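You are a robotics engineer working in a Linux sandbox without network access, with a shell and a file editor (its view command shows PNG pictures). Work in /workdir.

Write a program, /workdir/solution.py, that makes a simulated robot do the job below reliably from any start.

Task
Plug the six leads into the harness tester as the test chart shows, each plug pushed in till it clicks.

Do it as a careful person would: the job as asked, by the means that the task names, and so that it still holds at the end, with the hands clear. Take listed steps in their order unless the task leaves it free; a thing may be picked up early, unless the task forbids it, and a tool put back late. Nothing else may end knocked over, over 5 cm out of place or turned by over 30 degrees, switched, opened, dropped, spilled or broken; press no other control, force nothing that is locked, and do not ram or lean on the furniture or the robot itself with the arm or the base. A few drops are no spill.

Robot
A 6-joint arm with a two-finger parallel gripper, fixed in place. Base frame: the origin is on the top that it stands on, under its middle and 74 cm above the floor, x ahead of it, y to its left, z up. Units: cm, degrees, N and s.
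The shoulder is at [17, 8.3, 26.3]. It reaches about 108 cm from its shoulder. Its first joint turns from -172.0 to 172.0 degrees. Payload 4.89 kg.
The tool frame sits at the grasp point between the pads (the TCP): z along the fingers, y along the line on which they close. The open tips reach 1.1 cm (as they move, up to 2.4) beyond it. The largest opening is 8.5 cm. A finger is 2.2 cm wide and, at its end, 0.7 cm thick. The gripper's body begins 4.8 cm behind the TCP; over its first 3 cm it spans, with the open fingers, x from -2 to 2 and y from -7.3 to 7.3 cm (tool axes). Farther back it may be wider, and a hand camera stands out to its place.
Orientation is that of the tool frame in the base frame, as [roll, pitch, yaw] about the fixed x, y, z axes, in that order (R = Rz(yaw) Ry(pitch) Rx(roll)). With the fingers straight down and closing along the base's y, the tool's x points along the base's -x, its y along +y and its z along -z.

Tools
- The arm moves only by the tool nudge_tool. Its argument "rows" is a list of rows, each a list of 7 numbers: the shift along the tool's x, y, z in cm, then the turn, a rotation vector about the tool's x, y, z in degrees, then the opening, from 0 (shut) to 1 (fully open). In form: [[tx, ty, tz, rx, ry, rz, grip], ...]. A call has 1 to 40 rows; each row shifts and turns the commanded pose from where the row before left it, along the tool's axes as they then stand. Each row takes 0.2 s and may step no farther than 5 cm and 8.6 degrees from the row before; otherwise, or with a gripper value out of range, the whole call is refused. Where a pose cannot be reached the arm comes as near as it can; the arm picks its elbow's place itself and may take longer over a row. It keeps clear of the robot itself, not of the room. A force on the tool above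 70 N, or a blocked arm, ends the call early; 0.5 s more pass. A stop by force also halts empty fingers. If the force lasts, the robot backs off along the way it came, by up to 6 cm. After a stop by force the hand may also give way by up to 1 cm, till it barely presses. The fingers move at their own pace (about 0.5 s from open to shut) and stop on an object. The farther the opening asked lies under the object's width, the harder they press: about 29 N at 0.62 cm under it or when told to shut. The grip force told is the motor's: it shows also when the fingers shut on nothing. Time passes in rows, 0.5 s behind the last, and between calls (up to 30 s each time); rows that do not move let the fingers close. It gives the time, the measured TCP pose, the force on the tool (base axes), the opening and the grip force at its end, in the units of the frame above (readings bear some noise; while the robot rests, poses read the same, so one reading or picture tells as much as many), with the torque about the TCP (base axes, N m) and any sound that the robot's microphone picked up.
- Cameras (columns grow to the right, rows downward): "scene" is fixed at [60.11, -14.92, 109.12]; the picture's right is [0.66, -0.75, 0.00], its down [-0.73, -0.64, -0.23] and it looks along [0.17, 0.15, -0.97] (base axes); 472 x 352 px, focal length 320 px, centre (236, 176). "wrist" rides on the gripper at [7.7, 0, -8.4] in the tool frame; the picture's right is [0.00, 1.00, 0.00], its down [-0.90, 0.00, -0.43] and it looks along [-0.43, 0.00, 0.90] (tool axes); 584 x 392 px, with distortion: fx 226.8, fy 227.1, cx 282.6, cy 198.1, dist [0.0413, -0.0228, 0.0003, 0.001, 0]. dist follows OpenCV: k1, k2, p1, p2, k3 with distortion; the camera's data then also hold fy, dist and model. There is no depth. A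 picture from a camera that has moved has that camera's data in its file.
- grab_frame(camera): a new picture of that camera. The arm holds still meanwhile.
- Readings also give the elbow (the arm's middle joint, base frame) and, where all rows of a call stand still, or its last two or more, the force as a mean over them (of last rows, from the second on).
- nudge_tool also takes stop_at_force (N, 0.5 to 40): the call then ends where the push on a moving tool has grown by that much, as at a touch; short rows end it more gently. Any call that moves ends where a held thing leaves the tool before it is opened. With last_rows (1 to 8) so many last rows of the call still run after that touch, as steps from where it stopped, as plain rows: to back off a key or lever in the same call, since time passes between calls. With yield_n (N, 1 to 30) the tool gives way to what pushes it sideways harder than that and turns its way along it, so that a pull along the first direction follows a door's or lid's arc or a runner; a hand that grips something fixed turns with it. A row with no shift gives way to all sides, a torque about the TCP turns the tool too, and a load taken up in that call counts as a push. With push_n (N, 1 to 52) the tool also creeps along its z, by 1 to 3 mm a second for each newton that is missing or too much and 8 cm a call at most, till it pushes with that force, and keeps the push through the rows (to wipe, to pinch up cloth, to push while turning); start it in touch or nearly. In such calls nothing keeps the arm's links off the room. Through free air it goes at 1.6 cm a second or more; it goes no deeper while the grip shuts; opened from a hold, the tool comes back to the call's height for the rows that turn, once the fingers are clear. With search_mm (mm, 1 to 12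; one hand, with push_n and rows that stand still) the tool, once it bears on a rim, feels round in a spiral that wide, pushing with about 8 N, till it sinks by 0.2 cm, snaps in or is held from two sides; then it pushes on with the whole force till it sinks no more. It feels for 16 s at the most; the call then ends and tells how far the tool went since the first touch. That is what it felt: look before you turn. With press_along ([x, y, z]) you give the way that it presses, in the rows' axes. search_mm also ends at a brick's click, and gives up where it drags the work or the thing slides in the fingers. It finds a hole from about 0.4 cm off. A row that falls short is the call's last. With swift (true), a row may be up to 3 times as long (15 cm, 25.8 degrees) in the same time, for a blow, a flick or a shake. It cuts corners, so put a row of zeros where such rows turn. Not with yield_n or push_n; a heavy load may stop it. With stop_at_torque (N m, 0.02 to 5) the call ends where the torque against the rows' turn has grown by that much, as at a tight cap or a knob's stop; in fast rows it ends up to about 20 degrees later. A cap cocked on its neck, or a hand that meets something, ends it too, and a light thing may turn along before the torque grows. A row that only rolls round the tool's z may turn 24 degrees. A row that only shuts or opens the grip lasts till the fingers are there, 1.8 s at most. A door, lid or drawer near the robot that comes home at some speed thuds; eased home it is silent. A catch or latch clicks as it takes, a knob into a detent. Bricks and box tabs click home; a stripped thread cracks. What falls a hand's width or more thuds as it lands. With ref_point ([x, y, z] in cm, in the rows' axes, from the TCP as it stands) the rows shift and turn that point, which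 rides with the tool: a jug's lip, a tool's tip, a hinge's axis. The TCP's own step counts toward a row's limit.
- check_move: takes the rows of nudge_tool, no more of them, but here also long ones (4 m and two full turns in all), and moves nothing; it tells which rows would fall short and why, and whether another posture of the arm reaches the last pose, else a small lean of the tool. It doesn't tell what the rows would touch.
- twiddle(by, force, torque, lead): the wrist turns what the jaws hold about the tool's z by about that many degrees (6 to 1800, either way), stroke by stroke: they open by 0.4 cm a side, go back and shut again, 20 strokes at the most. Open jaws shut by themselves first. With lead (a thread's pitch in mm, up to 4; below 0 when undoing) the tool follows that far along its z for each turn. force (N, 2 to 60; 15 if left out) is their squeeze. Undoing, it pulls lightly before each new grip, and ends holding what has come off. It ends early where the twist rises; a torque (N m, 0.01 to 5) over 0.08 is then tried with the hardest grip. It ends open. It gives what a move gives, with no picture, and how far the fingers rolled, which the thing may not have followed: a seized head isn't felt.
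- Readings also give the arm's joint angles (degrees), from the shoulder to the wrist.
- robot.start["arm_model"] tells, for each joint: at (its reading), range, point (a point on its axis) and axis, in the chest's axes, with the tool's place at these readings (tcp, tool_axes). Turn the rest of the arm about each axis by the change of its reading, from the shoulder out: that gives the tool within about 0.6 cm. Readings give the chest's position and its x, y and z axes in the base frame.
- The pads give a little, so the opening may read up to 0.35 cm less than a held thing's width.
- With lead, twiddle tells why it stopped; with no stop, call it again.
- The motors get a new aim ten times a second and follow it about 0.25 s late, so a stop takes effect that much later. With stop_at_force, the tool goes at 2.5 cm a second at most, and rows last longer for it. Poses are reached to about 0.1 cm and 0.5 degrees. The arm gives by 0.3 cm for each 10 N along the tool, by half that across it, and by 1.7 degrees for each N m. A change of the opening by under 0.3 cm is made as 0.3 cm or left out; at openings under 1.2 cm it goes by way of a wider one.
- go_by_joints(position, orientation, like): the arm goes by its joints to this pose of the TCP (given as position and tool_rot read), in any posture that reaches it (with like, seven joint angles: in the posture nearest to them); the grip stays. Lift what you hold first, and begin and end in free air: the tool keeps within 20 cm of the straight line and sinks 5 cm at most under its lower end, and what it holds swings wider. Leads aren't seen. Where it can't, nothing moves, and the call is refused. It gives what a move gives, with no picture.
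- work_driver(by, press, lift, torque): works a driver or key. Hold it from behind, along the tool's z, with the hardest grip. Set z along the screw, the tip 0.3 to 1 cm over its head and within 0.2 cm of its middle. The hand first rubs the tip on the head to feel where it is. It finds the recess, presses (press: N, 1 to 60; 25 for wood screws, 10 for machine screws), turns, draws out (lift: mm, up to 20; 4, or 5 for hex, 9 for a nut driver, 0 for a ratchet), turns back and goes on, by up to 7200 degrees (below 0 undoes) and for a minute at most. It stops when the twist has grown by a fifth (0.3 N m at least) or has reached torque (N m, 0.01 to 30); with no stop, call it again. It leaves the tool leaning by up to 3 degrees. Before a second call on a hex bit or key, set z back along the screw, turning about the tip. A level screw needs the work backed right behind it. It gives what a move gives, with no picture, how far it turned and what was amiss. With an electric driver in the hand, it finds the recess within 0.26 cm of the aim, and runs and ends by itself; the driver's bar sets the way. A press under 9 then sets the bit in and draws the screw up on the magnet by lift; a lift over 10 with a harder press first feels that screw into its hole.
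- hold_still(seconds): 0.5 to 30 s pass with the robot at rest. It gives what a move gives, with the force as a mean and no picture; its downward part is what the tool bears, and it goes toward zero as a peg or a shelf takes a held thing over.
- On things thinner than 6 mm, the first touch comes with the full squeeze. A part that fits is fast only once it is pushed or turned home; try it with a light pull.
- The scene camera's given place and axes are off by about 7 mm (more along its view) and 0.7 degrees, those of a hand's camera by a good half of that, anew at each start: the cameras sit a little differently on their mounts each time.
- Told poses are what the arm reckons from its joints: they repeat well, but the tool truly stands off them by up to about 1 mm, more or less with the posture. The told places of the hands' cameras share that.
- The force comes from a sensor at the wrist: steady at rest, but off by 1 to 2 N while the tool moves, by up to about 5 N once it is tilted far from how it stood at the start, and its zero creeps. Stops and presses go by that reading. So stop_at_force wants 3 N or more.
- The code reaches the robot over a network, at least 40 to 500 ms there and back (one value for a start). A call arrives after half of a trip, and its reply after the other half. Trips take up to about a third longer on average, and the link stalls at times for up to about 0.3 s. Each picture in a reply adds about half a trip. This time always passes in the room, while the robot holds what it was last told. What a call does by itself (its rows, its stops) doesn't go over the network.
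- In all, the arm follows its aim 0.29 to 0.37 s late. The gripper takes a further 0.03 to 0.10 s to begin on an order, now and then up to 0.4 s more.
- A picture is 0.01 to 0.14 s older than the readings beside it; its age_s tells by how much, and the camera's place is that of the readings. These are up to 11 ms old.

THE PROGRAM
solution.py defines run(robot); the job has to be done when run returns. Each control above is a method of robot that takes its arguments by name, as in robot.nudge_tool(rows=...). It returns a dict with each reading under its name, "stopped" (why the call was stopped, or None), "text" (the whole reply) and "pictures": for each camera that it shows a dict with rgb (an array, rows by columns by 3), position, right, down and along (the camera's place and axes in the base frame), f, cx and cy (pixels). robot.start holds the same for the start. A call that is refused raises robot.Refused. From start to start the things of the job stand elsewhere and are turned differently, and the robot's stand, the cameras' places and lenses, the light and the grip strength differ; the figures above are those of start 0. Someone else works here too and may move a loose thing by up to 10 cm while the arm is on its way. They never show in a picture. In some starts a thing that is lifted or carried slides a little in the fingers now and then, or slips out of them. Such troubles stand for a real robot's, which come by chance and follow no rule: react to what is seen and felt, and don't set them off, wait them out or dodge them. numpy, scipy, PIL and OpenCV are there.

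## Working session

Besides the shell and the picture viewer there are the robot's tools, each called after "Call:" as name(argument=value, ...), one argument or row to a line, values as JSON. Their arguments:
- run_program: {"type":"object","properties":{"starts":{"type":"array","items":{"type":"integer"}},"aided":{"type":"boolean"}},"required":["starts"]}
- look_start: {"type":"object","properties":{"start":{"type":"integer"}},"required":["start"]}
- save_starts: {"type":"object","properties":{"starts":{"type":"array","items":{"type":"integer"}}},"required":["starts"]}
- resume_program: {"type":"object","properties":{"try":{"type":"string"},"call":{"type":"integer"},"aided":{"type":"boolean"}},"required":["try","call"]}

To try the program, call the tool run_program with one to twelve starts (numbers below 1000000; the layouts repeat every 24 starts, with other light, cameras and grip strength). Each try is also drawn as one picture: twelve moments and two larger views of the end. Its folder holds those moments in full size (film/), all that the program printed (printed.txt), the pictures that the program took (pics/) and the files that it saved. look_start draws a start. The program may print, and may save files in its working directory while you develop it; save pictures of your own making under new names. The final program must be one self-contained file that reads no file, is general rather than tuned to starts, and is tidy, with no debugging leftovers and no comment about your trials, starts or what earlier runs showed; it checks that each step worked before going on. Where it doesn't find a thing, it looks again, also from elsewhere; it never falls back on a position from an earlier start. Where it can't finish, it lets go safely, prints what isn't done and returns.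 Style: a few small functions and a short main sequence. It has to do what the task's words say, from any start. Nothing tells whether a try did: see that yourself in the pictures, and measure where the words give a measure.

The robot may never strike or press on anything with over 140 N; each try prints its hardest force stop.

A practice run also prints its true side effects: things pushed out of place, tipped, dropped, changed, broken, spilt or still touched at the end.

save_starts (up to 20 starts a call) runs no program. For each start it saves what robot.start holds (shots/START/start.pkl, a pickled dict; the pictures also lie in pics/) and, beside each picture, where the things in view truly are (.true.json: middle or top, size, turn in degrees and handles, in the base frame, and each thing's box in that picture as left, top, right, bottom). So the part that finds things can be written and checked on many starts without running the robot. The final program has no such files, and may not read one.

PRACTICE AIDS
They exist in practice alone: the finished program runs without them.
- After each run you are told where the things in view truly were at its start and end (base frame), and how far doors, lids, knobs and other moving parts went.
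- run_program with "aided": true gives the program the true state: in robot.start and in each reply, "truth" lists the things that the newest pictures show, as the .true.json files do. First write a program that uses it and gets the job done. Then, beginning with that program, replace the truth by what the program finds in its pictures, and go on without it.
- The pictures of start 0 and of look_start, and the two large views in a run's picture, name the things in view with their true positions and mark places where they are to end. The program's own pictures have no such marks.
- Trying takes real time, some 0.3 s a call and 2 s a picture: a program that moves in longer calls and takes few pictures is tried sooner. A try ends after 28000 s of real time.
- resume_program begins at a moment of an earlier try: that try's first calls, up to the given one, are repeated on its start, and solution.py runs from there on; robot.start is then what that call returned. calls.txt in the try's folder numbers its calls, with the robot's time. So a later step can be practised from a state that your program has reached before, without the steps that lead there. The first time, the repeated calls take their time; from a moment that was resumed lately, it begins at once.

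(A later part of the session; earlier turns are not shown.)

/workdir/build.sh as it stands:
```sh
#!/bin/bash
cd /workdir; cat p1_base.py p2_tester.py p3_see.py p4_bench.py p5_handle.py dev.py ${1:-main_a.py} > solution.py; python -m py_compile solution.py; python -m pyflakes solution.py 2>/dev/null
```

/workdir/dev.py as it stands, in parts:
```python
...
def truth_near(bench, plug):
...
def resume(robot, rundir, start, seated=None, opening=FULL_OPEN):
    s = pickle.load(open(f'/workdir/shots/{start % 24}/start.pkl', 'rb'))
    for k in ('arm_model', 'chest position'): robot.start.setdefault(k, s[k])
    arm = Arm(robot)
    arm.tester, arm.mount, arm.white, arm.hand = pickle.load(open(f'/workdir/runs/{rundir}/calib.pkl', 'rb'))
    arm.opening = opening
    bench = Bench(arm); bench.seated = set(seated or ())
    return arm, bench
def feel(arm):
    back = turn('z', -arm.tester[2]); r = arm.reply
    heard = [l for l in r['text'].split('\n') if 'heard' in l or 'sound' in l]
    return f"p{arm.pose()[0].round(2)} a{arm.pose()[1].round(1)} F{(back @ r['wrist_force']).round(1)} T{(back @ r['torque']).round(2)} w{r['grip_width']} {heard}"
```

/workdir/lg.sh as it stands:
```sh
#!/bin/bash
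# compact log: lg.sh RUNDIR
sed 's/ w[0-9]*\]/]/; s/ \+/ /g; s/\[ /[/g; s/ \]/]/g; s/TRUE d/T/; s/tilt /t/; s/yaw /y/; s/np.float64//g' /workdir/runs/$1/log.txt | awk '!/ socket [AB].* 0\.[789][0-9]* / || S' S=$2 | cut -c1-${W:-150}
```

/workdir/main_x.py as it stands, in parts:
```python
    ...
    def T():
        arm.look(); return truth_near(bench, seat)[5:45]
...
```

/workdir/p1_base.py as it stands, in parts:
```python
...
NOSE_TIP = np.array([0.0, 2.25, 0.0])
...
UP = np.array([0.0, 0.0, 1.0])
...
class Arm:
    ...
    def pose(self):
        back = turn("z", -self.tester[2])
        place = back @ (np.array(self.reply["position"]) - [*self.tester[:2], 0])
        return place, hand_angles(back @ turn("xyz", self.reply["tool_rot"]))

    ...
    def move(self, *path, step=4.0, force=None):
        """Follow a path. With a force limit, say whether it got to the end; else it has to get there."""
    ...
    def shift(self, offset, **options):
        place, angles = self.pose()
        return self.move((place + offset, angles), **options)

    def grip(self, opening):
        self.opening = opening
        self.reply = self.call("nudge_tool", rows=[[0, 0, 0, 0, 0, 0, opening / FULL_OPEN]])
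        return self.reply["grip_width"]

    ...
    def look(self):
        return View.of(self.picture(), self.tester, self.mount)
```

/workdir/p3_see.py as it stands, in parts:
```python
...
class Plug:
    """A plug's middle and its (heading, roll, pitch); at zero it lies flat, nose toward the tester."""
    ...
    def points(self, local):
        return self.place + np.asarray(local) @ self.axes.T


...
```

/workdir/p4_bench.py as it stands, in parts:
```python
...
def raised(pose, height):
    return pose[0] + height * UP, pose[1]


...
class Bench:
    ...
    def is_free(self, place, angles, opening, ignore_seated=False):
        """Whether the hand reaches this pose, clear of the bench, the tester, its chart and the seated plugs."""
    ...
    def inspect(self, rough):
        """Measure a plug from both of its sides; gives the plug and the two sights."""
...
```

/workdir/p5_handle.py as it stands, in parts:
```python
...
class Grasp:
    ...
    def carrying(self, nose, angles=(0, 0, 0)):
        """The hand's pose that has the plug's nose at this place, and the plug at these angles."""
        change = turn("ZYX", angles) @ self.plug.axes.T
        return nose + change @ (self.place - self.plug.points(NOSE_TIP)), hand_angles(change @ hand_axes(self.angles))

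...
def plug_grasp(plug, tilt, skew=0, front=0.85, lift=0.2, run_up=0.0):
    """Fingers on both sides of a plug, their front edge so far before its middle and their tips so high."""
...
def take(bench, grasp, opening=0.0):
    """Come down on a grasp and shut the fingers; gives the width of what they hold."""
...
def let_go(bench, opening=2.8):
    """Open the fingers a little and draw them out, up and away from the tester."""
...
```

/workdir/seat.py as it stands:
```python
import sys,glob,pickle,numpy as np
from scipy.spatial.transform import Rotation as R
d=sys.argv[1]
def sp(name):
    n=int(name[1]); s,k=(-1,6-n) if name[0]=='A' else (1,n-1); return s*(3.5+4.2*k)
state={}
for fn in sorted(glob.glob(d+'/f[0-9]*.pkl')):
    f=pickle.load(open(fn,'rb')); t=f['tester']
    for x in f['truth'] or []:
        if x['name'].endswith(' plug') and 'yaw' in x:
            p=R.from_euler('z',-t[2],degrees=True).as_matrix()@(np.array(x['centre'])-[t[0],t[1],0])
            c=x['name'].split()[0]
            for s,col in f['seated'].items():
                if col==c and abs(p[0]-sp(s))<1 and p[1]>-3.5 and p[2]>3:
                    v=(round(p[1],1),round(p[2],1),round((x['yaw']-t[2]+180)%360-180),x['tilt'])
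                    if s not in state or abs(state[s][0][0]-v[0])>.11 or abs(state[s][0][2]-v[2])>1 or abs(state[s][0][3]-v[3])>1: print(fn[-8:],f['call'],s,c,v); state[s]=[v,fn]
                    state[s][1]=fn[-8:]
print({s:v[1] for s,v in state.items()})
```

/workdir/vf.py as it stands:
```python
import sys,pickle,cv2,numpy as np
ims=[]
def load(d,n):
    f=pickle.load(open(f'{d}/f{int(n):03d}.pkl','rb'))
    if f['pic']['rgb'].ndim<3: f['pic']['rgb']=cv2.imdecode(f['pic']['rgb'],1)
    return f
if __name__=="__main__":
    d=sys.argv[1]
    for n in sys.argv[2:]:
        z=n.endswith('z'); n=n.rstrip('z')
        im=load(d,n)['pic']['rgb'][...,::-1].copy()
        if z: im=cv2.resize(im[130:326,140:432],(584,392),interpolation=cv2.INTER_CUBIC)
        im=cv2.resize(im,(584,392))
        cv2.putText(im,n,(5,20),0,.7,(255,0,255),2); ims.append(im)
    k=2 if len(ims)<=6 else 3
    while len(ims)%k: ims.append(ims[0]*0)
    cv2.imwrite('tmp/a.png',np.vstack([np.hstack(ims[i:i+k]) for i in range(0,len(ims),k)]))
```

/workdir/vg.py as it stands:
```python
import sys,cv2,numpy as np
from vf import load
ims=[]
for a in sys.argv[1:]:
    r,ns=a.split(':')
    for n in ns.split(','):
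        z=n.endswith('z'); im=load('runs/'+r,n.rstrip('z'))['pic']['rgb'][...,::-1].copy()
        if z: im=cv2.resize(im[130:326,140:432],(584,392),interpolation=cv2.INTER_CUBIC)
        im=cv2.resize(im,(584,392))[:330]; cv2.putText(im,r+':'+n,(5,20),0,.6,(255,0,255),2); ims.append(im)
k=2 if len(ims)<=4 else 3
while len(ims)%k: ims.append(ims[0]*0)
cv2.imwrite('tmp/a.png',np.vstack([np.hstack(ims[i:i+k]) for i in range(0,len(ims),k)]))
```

```bash
cd /workdir && for r in 016_start10 016_start8 017_start1 017_start2 017_start3 020_start2 020_start4 020_start5 023_start2 023_start3 023_start4; do echo "== $r"; ./lg.sh $r 1 | python -c "
import sys,re
last=''
for l in sys.stdin:
    if ' plug ' in l and ' T[' in l: last=l.rstrip()
    m=re.search(r' grasp .* ([\d.]+)\$',l.rstrip())
    if m and abs(float(m[1])-1.9)>0.085: print('  w',m[1],re.sub(r'T\[.*?\] ','',last)[:120])
" | head -8; done
```

```text
== 016_start10
  w 2.01 [c220 f71 t445] plug orange B6 [-14.77 -14.12 0.8] [100.1 0. 0.] 0.86 0.42 y100 t89 z [0.0, 1.6]
  w 0.69 [c433 f122 t849] plug white B5 [20.25 -2.79 4.55] [-2.3 0. 3.4] 0.48 0.22 y0 t90 z [3.8, 5.4]
== 016_start8
  w 0.41 [c92 f31 t161] plug orange B6 [-1.47 -5.04 0.8] [-25.4 0. 0.] 0.85 0.43 y-25 t90 z [0.0, 1.6]
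== 017_start1
  w 2.29 [c96 f33 t177] plug orange B6 [8.03 -10.21 0.8] [-20.2 0. 0.] 0.82 0.43 y-20 t89 z [-0.1, 2.2]
  w 2.32 [c117 f40 t205] plug orange B6 [8.15 -10.26 0.8] [-21.7 0. 0.] 0.81 0.39 y-21 t89 z [-0.1, 2.2]
  w 2.32 [c147 f51 t250] plug orange B6 [5.35 -10.27 0.8] [-13.2 0. 0.] 0.81 0.44 y-12 t89 z [-0.1, 2.2]
  w 2.23 [c192 f66 t332] plug orange B6 [7.12 -11.96 0.8] [-27.6 0. 0.] 0.81 0.42 y-27 t90 z [0.0, 2.0]
  w 2.0 [c265 f83 t486] plug orange B6 [7.14 -14.7 0.8] [-1.1 0. 0.] 0.82 0.17 y-1 t90 z [0.0, 1.9]
== 017_start2
  w 2.0 [c98 f34 t196] plug orange B6 [-4.6 -18.42 0.8] [-27.3 0. 0.] 0.84 0.49 y-27 t88 z [0.0, 1.7]
  w 2.0 [c368 f101 t826] plug orange B6 [11.52 -19.79 0.8] [-56.3 0. 0.] 0.84 0.11 y-56 t89 z [0.0, 1.7]
  w 1.6 [c536 f154 t1234] plug white A4 [-8.78 -19.23 0.8] [110.2 0. 0.] 0.82 0.06 y67 t90 z [0.0, 1.9]
  w 1.6 [c553 f159 t1270] plug white A4 [-8.75 -19.19 0.8] [112.6 0. 0.] 0.82 0.07 y26 t91 z [0.0, 2.0]
== 017_start3
  w 0.56 [c526 f165 t1042] plug blue B1 [-0.77 -7.25 1.81] [-44.4 0. -24.6] 0.92 1.47 y-45 t62 z [-0.2, 3.6]
== 020_start2
  w 0.13 [c249 f94 t508] plug orange A5 [5.83 -7.35 1.65] [49.1 0. -29.5] 0.85 2.58 y49 t58 z [-0.3, 3.5]
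  w 2.04 [c510 f187 t1018] plug red B2 [10.43 -5.37 1.38] [-32.7 0. -19.4] 0.75 0.88 y-19 t71 z [-0.4, 3.5]
  w 2.37 [c570 f209 t1120] plug red B2 [2.81 -7.42 1.46] [-0.4 0. -19.2] 0.81 0.83 y21 t70 z [-0.4, 3.5]
  w 2.32 [c590 f215 t1154] plug red B2 [2.86 -7.41 1.42] [7. -0. -22.3] 0.77 0.63 y17 t69 z [-0.4, 3.5]
  w 0.36 [c611 f221 t1197] plug red B2 [-3.09 -8.94 2.22] [34.8 -0. 0.] 0.84 1.69 y32 t93 z [1.0, 3.7]
  w 2.0 [c649 f233 t1272] plug red B2 [-8.69 -8.44 1.37] [-12. -0. -20.8] 0.84 0.22 y-13 t68 z [-0.4, 3.2]
  w 0.41 [c1042 f343 t2154] plug yellow B4 [8.04 -10.17 1.15] [22.9 -0. 6.3] 0.84 0.75 y23 t99 z [0.0, 2.3]
  w 2.0 [c1447 f494 t2960] plug orange B6 [14.32 -6.77 0.8] [-62.1 0. 0.] 0.74 0.82 y-61 t90 z [0.0, 1.6]
== 020_start4
  w 2.07 [c117 f40 t235] plug blue B1 [-28.96 -6.11 0.8] [-31. 0. 0.] 0.88 0.45 y-31 t90 z [0.0, 1.6]
  w 2.0 [c138 f47 t268] plug blue B1 [-28.88 -6.09 0.8] [-31.6 0. 0.] 0.88 0.47 y-32 t90 z [0.0, 1.6]
  w 0.37 [c332 f97 t698] plug red A1 [6.25 -15.14 0.8] [33.8 0. 0.] 0.81 0.95 y34 t90 z [0.0, 1.6]
  w 0.64 [c371 f113 t761] plug red A1 [5.15 -14.54 0.8] [28.3 0. 0.] 0.86 0.56 y28 t90 z [0.0, 1.6]
  w 2.05 [c410 f129 t827] plug red A1 [4.41 -12.78 0.8] [21.8 0. 0.] 0.84 0.6 y23 t90 z [0.0, 1.6]
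  w 0.0 [c717 f239 t1376] plug yellow A3 [29. -2.13 0.8] [-19.3 0. 0.] 0.9 0.39 y-19 t90 z [0.0, 1.6]
== 020_start5
  w 2.01 [c56 f21 t82] plug red A1 [0.91 -15.2 0.8] [17.1 0. 0.] 0.87 0.48 y17 t90 z [0.0, 1.6]
  w 1.64 [c230 f65 t455] plug orange A5 [-10.42 -6.46 1.25] [76.8 0. -13.1] 0.81 0.35 y151 t77 z [-0.2, 2.8]
== 023_start2
  w 1.6 [c79 f29 t160] plug white B5 [-18.64 -10.8 0.8] [57.5 0. 0.] 0.8 0.06 y57 t90 z [0.0, 2.0]
  w 1.64 [c100 f36 t196] plug white B5 [-18.57 -10.64 0.8] [57. 0. 0.] 0.82 0.03 y75 t90 z [0.0, 1.9]
  w 2.0 [c403 f152 t826] plug red B2 [9.93 -12.33 1.47] [-91.2 18. -22.7] 0.85 0.41 y-96 t67 z [-0.4, 3.6]
  w 1.64 [c481 f172 t1012] plug red A1 [2.04 -11.95 0.8] [63.4 0. 0.] 0.53 0.51 y63 t90 z [0.0, 2.0]
  w 2.04 [c501 f178 t1050] plug red A1 [2.49 -10.1 1.29] [44.2 0. -17.3] 0.79 0.95 y40 t72 z [-0.3, 3.2]
  w 2.32 [c572 f200 t1181] plug white A4 [-13.12 -3.64 1.45] [14.4 0. -22.3] 0.91 0.12 y1 t68 z [-0.4, 3.5]
  w 2.37 [c593 f207 t1216] plug white A4 [-13.1 -3.6 1.44] [16.3 -0. -22.7] 0.9 0.15 y1 t68 z [-0.4, 3.6]
  w 1.64 [c636 f222 t1285] plug white A4 [-14.21 -3.78 1.62] [43.4 -25.7 -16.9] 0.87 0.36 y-12 t70 z [-0.4, 3.4]
== 023_start3
  w 1.58 [c229 f73 t493] plug orange B6 [-2.16 -19.89 1.14] [-70. 0. -9.2] 0.8 0.69 y21 t82 z [-0.1, 2.4]
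  w 0.33 [c249 f79 t534] plug orange B6 [4.79 -11.51 1.15] [-97.3 -0. -15.5] 0.85 0.95 y82 t73 z [-0.3, 2.6]
  w 0.33 [c266 f84 t564] plug orange B6 [7.18 -11.03 0.96] [-93. -0. -6.7] 0.78 0.73 y85 t80 z [-0.2, 2.2]
  w 1.58 [c341 f103 t729] plug orange B6 [-5.99 -9.59 0.8] [-43.4 0. 0.] 0.76 0.56 y-32 t90 z [0.0, 1.9]
  w 1.68 [c365 f111 t773] plug orange B6 [-5.97 -11.58 1.15] [-44.5 0. -7.1] 0.78 0.76 y4 t84 z [-0.1, 2.4]
== 023_start4
  w 2.0 [c81 f29 t166] plug orange B6 [-12.38 -7.92 0.8] [-13.7 0. 0.] 0.85 0.51 y-14 t90 z [0.0, 1.6]
  w 2.0 [c239 f81 t520] plug orange A5 [-1.54 -17.63 0.8] [46.5 0. 0.] 0.8 0.74 y47 t90 z [0.0, 1.8]
  w 2.05 [c257 f86 t553] plug orange A5 [-0.85 -17.79 0.8] [46.2 0. 0.] 0.76 0.7 y46 t89 z [0.0, 1.8]
  w 2.05 [c279 f92 t596] plug orange A5 [1.72 -18.06 1.2] [45.7 -0. 6.6] 0.8 0.59 y46 t100 z [0.0, 2.4]
  w 0.39 [c343 f117 t710] plug black A6 [8.21 -7.23 0.8] [-32.9 -17.6 -1.7] 0.63 None y-61 t90 z [0.0, 1.9]
  w 0.44 [c394 f139 t781] plug black A6 [9. -6. 0.8] [-32.5 0. 0.] 0.54 0.92 y-34 t90 z [0.0, 1.9]
  w 1.77 [c417 f147 t820] plug black A6 [11.1 -5.56 1.11] [-41.9 -0. -1.3] 0.65 0.71 y46 t87 z [0.0, 2.1]
  w 0.69 [c1051 f397 t1943] plug blue A2 [-10.87 -4.57 1.46] [-19.9 -15.7 -13.3] 0.62 1.05 y-49 t69 z [-0.4, 3.6]
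```

```bash
cd /workdir && cat main_x.py | head -40; sed -n '94,99p' runs/017_start1/calls.txt | cut -c1-160; grep -n 'c96 \|c9[0-9] \|c10[0-9] ' runs/017_start1/log.txt | cut -c1-170; grep 'c22[0-9] \|c23[0-9] ' runs/023_start3/log.txt | cut -c1-170; grep 'c22[0-9] \|c23[0-9] ' runs/020_start5/log.txt | cut -c1-170; python vg.py 017_start1:33,34 020_start5:65,66
```

```text
def run(robot):
    arm, bench = resume(robot, '023_start3', 3, ['A1', 'B2', 'A5', 'A6', 'B3'], 0.0)
    mouth = socket_place('B4')
    plug = Plug('orange', np.array([-5.0, -25.62, 0.8]), np.array([-91.0, 0, 0]))
    grasp = check_hold(bench, plug_grasp(plug, 32, lift=0.5))
    def nose(): return (grasp.carried(*arm.pose()).points(NOSE_TIP) - mouth).round(2)
    def F(): return (turn('z', -arm.tester[2]) @ arm.reply['wrist_force']).round(0)
    arm.move(grasp.carrying(mouth + [-0.05, -0.7, -0.05]), step=0.5, force=25)
    arm.shift([0, 2.5, 0], step=0.15, force=22)
    let_go(bench)
    grasp = plug_grasp(Plug('orange', mouth + [0, SEATED_Y, 0], np.zeros(3)), 46)
    take(bench, grasp)
    arm.shift([0, -2.3, 0], step=0.4, force=35)
    mouth = socket_place('B6')
    seat = Plug('orange', mouth + [0, SEATED_Y, 0], np.zeros(3))
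    def T():
        arm.look(); return truth_near(bench, seat)[5:45]
    for share, margin, x, z, force in ((0, 0.2, 0, -0.05, 22), (0, 0.1, 0, -0.05, 30), (0.12, 0.2, -0.1, -0.05, 30), (0, 0.2, -0.1, -0.2, 30), (0.12, 0.1, 0.1, 0.1, 22), (0, 0.05, 0, -0.05, 30)):
        grasp = check_hold(bench, grasp)
        lean = next(a for a in (-t * np.array([1, share, 0]) for t in np.arange(0, 12, 0.1)) if arm.in_reach(*grasp.carrying(mouth + [0, 0.6, 0], a), margin=margin))
        arm.sounds.clear()
        arm.move(grasp.carrying(mouth + [x, -0.7, z], lean), step=0.5, force=25)
        out = [lean.round(1), x, z, force, nose(), grasp.carried(*arm.pose()).angles.round(1)]
        arm.shift([0, 3, 0], step=0.15, force=force)
        out += ['->', nose(), arm.sounds[:], T()]
        if not arm.sounds and nose()[1] > 0.28:
            let_go(bench)
            out += ['\n   free', T()]
            out += ['\n   tamp', tamp(bench, 'B6'), bench.look_at_sockets(['B6']), T()]
            grasp = plug_grasp(Plug('orange', mouth + [0, SEATED_Y, 0], np.array([-6.4, 0, 0])), 46)
            take(bench, grasp)
        print(*out)
        arm.shift([0, -2.3, 0], step=0.4, force=35)
94 175.0 s grab_frame
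95 176.8 s nudge_tool
96 176.9 s grab_frame
97 180.0 s nudge_tool
98 180.9 s nudge_tool
99 183.5 s nudge_tool
16:[c96 f33 t177 w153] plug orange B6 [  8.03 -10.21   0.8 ] [-20.2   0.    0. ] 0.82 0.43 TRUE d[-0.18 -0.11  0.2 ] yaw -20 tilt 89 z [-0.1, 2.2]
17:[c100 f33 t185 w156] grasp [-20.2  -9.   10. ] 2.75 run-up 0 0.43 2.29
18:[c100 f33 t185 w156] TROUBLE the orange plug is not square in the fingers
19:[c107 f35 t195 w161] socket A5 None TRUE d[ 5.55 -0.99 -3.85] yaw -10 tilt 90 z [0.0, 1.6]
[c223 f70 t486 w352] socket B6 None TRUE d[-32.25  -0.01  -0.05] yaw 0 tilt 90 z [3.8, 5.4]
[c229 f73 t493 w358] plug orange B6 [ -2.16 -19.89   1.14] [-70.    0.   -9.2] 0.8 0.69 TRUE d[-0.08 -0.03 -0.04] yaw 21 tilt 82 z [-0.1, 2.4]
[c233 f73 t503 w362] grasp [-70.    0.   22.8] 2.75 run-up 0 0.69 1.58
[c234 f74 t503 w363] hold 1.58 slid -0.03 0.72 TRUE d[-0.09 -0.07 -0.12] yaw 29 tilt 83 z [-0.1, 2.4]
[c234 f74 t503 w363] failed the orange plug lies on its side or edge
[c234 f74 t503 w363] lay down [  5.5 -11.8   0.8] [-50.   0.   0.] 35
[c238 f74 t520 w380] TROUBLE the orange plug lies on its side or edge
[c220 f60 t442 w259] socket A5 None TRUE d[-2.5  -5.13 -3.35] yaw 151 tilt 77 z [-0.2, 2.8]
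[c224 f62 t446 w261] socket B6 None TRUE d[-1.3  -1.51 -3.35] yaw -49 tilt 85 z [-0.1, 2.7]
[c230 f65 t455 w269] plug orange A5 [-10.42  -6.46   1.25] [ 76.8   0.  -13.1] 0.81 0.35 TRUE d[ 0.22 -0.09  0.05] yaw 151 tilt 77 z [-0.2, 2.8]
[c234 f65 t468 w272] grasp [62.8  0.  28.9] 3.31 run-up 0 0.35 1.64
[c235 f66 t468 w272] hold 1.64 slid -0.2 0.75 TRUE d[ 0.23 -0.18  0.06] yaw 148 tilt 76 z [-0.2, 2.8]
[c235 f66 t468 w272] failed the orange plug lies on its side or edge
[c235 f66 t468 w273] lay down [ -8.3 -13.2   0.8] [82.  0.  0.] -35
[c237 f66 t479 w281] TROUBLE the orange plug lies on its side or edge
```

View /workdir/tmp/a.png

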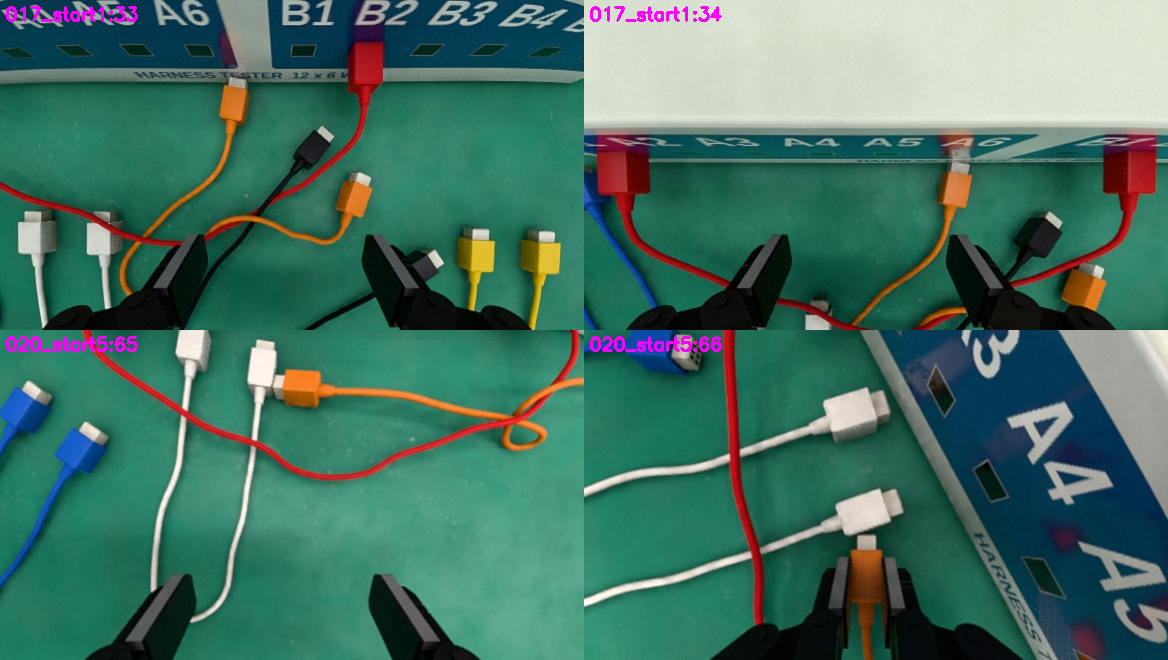

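```bash
cd /workdir && cat > main_x.py <<'E'
def run(robot):
    arm, bench = resume(robot, '017_start1', 1, ['A1', 'B2'], 0.0)
    plug = Plug('orange', np.array([8.03, -10.21, 0.8]), np.array([-20.2, 0, 0]))
    def T():
        arm.look(); return truth_near(bench, plug)[5:]
    arm.opening = 2.75
    print(feel(arm))
    arm.grip(2.75); arm.shift(3*UP)
    for mode in ('press', 'rock', 'roll+', 'roll-'):
        print(mode, 'before', T())
        grasp = plug_grasp(plug, 22)
        arm.move(grasp.pose, step=0.5, force=6)
        if mode.startswith('roll'):
            r = 14 if mode[-1] == '+' else -14
            arm.move(raised(grasp.carrying(plug.points(NOSE_TIP), plug.angles + [0, r, 0]), 0.3), force=6)
        print(' grip', arm.grip(0.0), T())
        if mode == 'press':
            for f in (15, 30):
                arm.shift(-2 * UP, step=0.15, force=f); print(' pressed', f, feel(arm), T())
        if mode == 'rock':
            for r in (10, -10, 0):
                arm.move(grasp.carrying(plug.points(NOSE_TIP) - 0.1 * UP, plug.angles + [0, r, 0]), force=25); print(' rocked', r, feel(arm), T())
        arm.grip(2.75); arm.move(raised(grasp.pose, 3))
E
./build.sh main_x.py
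```

```text
(no output)
```

Call:
resume_program(
  try="017_start1",
  call=100,
  aided=true,
)

```text
start 1: the program ran to its end; ended at 223 s after 38 calls; force stops 0; side effects: none; picture: runs/028_start1/film.png
truly, at the start (base frame, cm): red lead middle [82.9, -1.9, 0.3]; red plug middle [78.8, 9.8, 0.8], turned 6.0 degrees; red plug middle [84.4, 10.4, 0.8], turned 6.0 degrees; blue lead middle [47.2, 5.0, 0.3]; blue plug middle [39.4, 14.5, 0.8], turned 26.0 degrees; blue plug middle [44.4, 17.0, 0.8], turned 26.0 degrees; yellow lead middle [96.7, -7.7, 0.3]; yellow plug middle [94.4, 4.5, 0.8], turned -3.0 degrees; yellow plug middle [100.0, 4.2, 0.8], turned -3.0 degrees; white lead middle [60.1, -5.9, 0.3]; white plug middle [57.5, 6.2, 0.8], turned -1.0 degrees; white plug middle [63.1, 6.1, 0.8], turned -1.0 degrees; orange lead middle [75.4, 5.0, 0.3]; orange plug middle [73.3, 15.5, 0.8], turned 18.0 degrees; orange plug middle [78.6, 17.1, 0.8], turned 18.0 degrees; black lead middle [87.1, -9.2, 0.4]
truly, at the end (base frame, cm): red lead middle [68.1, 9.9, 2.5]; red plug middle [51.5, 18.1, 4.6], turned 1.0 degrees; red plug middle [83.7, 18.1, 4.6], turned 0.0 degrees; blue lead middle [47.2, 5.0, 0.3]; blue plug middle [39.4, 14.5, 0.8], turned 26.0 degrees; blue plug middle [44.4, 17.0, 0.8], turned 26.0 degrees; yellow lead middle [96.7, -7.7, 0.3]; yellow plug middle [94.4, 4.5, 0.8], turned -3.0 degrees; yellow plug middle [100.0, 4.2, 0.8], turned -3.0 degrees; white lead middle [60.1, -5.9, 0.3]; white plug middle [57.5, 6.2, 0.8], turned -1.0 degrees; white plug middle [63.1, 6.1, 0.8], turned -1.0 degrees; orange lead middle [71.6, 6.6, 0.6]; orange plug middle [74.0, 17.1, 0.8], turned -10.0 degrees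; orange plug middle [84.1, 9.3, 1.1], turned -22.0 degrees; black lead middle [75.9, 0.6, 0.5]
p[  7.51 -10.73   3.08] a[-20.1  -9.2   9.8] F[0.4 0.1 0.1] T[-0.03  0.06  0.01] w2.29 []
press before d[ 0.01 -0.1   0.3 ] yaw -21 tilt 89 z [-0.1, 2.2]
 grip 2.23 d[-0.09 -0.1   0.2 ] yaw -19 tilt 90 z [-0.1, 2.2]
 pressed 15 p[  7.69 -11.14   2.9 ] a[-20.2  -0.1  22.4] F[0.6 0.2 0.7] T[ 0.01 -0.05 -0.01] w2.23 [] d[-0.09 -0.1   0.2 ] yaw -19 tilt 90 z [-0.1, 2.1]
 pressed 30 p[  7.77 -11.2    2.68] a[-20.2  -0.1  22.2] F[-0.1 -0.4  1.8] T[ 0.05 -0.13 -0.06] w1.93 [] d[ 0.01 -0.2   0.1 ] yaw -20 tilt 84 z [-0.1, 2.0]
rock before d[-0.29  0.1   0.3 ] yaw -19 tilt 89 z [-0.1, 2.2]
 grip 2.23 d[ 0.01 -0.    0.3 ] yaw -20 tilt 89 z [-0.1, 2.2]
 rocked 10 p[  8.05 -11.37   2.89] a[-20.2   9.9  22.5] F[-0.9  0.4  3.3] T[ 0.15 -0.16 -0.05] w2.23 [] d[ 0.11 -0.1   0.3 ] yaw -20 tilt 89 z [-0.1, 2.3]
 rocked -10 p[  7.4  -11.1    2.85] a[-20.5  -9.7  21.8] F[2.5 0.3 6.2] T[ 0.02  0.08 -0.02] w2.23 [] d[ 0.01 -0.    0.3 ] yaw -20 tilt 90 z [0.1, 2.1]
 rocked 0 p[  7.67 -11.22   2.84] a[-20.   -0.6  22. ] F[ 3.3 -0.   6. ] T[ 0.05 -0.13 -0.05] w2.23 [] d[ 0.01 -0.    0.2 ] yaw -19 tilt 90 z [-0.1, 2.1]
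roll+ before d[-0.09 -0.    0.3 ] yaw -21 tilt 90 z [-0.1, 2.2]
 grip 1.93 d[-0.09 -0.    0.2 ] yaw -19 tilt 90 z [0.0, 2.1]
roll- before d[-0.09 -0.    0.3 ] yaw -21 tilt 89 z [-0.1, 2.2]
 grip 2.36 d[ 0.01 -0.    0.3 ] yaw -21 tilt 89 z [-0.1, 2.2]
```

```bash
cd /workdir && cat > main_x.py <<'E'
def run(robot):
    arm, bench = resume(robot, '020_start5', 5, ['A1', 'B2', 'B6'], 0.0)
    plug = Plug('orange', np.array([-10.42, -6.46, 1.25]), np.array([76.8, 0, -13.1]))
    def T(p):
        arm.look(); return truth_near(bench, p)[5:]
    grasp = plug_grasp(plug, 42, -14)
    print(feel(arm), grasp.pose)
    grasp = replace(grasp, place=arm.pose()[0], angles=arm.pose()[1])
    spot = Plug('orange', np.array([-6, -16.5, 0.8]), np.array([90.0, 0, 0]))
    arm.shift(4 * UP, force=8, step=1.0)
    arm.move(grasp.carrying(spot.points(NOSE_TIP) + 4 * UP, spot.angles), step=1.0, force=8)
    arm.move(grasp.carrying(spot.points(NOSE_TIP) + 0.2 * UP, spot.angles), step=1.0, force=8)
    let_go(bench)
    for roll in (50, -50, 50, -50, 50):
        p, sights = bench.inspect(spot)
        print('seen', p.place.round(1), p.angles.round(), round(p.match, 2), truth_near(bench, p))
        grasp = plug_grasp(p, 10)
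        print(' width', take(bench, grasp))
        for h in np.arange(0.3, 5, 0.2):
            end = grasp.carrying(p.points(NOSE_TIP) + h * UP, p.angles + [0, roll, 0])
            if bench.is_free(*end, 2.8): break
        print(' roll', roll, 'h', h, arm.move(raised(grasp.pose, h), end, step=1.0, force=8), T(p))
        arm.grip(2.8); print(' after', T(p))
        arm.move(raised(end, 4), raised(grasp.pose, 7))
        spot = p
E
./build.sh main_x.py
```

```text
(no output)
```

Call:
resume_program(
  try="020_start5",
  call=234,
  aided=true,
)

```text
start 5: the program ran to its end; ended at 615 s after 70 calls; force stops 4, the hardest at 73 N; side effects: none; picture: runs/029_start5/film.png
truly, at the start (base frame, cm): red lead middle [83.0, -5.3, 0.3]; red plug middle [76.6, 5.3, 0.8], turned 18.0 degrees; red plug middle [81.9, 7.1, 0.8], turned 18.0 degrees; blue lead middle [39.1, -0.1, 0.3]; blue plug middle [43.7, 11.4, 0.8], turned -35.0 degrees; blue plug middle [48.3, 8.2, 0.8], turned -35.0 degrees; yellow lead middle [103.8, -6.2, 0.3]; yellow plug middle [102.4, 6.1, 0.8], turned -6.0 degrees; yellow plug middle [107.9, 5.5, 0.8], turned -6.0 degrees; white lead middle [62.2, -2.7, 0.3]; white plug middle [56.5, 8.3, 0.8], turned 14.0 degrees; white plug middle [61.9, 9.7, 0.8], turned 14.0 degrees; orange lead middle [72.8, 3.8, 0.3]; orange plug middle [69.2, 15.2, 0.8], turned 12.0 degrees; orange plug middle [74.7, 16.4, 0.8], turned 12.0 degrees; black lead middle [99.3, 2.7, 0.3]
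truly, at the end (base frame, cm): red lead middle [68.2, 10.2, 2.2]; red plug middle [83.7, 18.1, 4.6], turned 0.0 degrees; blue lead middle [39.1, -0.1, 0.3]; blue plug middle [43.7, 11.4, 0.8], turned -35.0 degrees; blue plug middle [48.3, 8.2, 0.8], turned -35.0 degrees; yellow lead middle [103.8, -6.2, 0.3]; yellow plug middle [102.4, 6.1, 0.8], turned -6.0 degrees; yellow plug middle [107.9, 5.5, 0.8], turned -6.0 degrees; white lead middle [57.5, 3.5, 0.3]; white plug middle [57.1, 16.4, 0.8], turned -9.0 degrees; white plug middle [62.5, 14.4, 0.8], turned -8.0 degrees; orange lead middle [83.9, 11.9, 2.5]; orange plug middle [99.5, 16.3, 1.3], turned 156.0 degrees; orange plug middle [74.1, -0.3, 0.9], turned -38.0 degrees; black lead middle [99.4, 2.8, 0.3]; black plug middle [97.6, 12.6, 0.8], turned 29.0 degrees
p[-9.46 -6.89  3.45] a[62.7  0.  28.8] F[-1.4 -0.7  0.9] T[ 0.12 -0.24 -0.04] w1.64 [] (array([-9.44399948, -6.96159613,  3.47624274]), array([62.8,  0. , 28.9]))
seen [ -5.7 -17.3   0.8] [117.   0.   0.] 0.85 TRUE d[ 0.14 -0.04  0.1 ] yaw -63 tilt 86 z [-0.1, 1.8]
 width 1.92
 roll 50 h 3.1 True d[0.04 0.16 3.2 ] yaw -62 tilt 89 z [2.7, 5.3]
 after d[ 1.14 -0.94  0.1 ] yaw -51 tilt 87 z [0.0, 1.8]
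seen [ -4.7 -18.3   0.8] [129.   0.   0.] 0.84 TRUE d[0.14 0.02 0.1 ] yaw -51 tilt 87 z [0.0, 1.8]
 width 1.89
 roll -50 h 1.3 True d[0.04 0.02 1.2 ] yaw -51 tilt 88 z [0.7, 3.3]
 after d[-0.26  0.42  0.1 ] yaw -55 tilt 87 z [0.0, 1.8]
seen [ -5.1 -17.8   0.8] [125.   0.   0.] 0.85 TRUE d[ 0.15 -0.04  0.1 ] yaw -55 tilt 87 z [0.0, 1.8]
 width 1.92
 roll 50 h 3.1 True d[0.05 0.06 3.2 ] yaw -53 tilt 90 z [2.7, 5.2]
 after d[ 1.55 -1.14  0.1 ] yaw -47 tilt 87 z [0.0, 1.8]
seen [ -3.8 -19.    0.8] [133.   0.   0.] 0.83 TRUE d[0.18 0.01 0.1 ] yaw -47 tilt 87 z [0.0, 1.8]
 width 1.92
 roll -50 h 1.3 True d[0.08 0.01 1.3 ] yaw -47 tilt 88 z [0.8, 3.4]
 after d[-0.12  0.41  0.1 ] yaw -50 tilt 86 z [-0.1, 1.9]
seen [ -4.1 -18.5   0.8] [130.   0.   0.] 0.84 TRUE d[ 0.21 -0.05  0.1 ] yaw -50 tilt 87 z [-0.1, 1.8]
 width 1.92
 roll 50 h 3.1 True d[0.01 0.05 3.1 ] yaw -49 tilt 88 z [2.6, 5.2]
 after d[ 2.31 -1.35  0.1 ] yaw -38 tilt 86 z [-0.1, 1.8]
```

```bash
cd /workdir && cat runs/029_start5/log.txt | cut -c1-220; python seat.py runs/029_start5; grep -n -i 'stop\|force' runs/029_start5/calls.txt | tail -5
```

```text
f001.pkl 7 A1 red (np.float64(-1.5), np.float64(4.6), 3, 90)
f001.pkl 7 B2 red (np.float64(-1.4), np.float64(4.6), 0, 90)
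{'A1': 'f020.pkl', 'B2': 'f020.pkl'}
```

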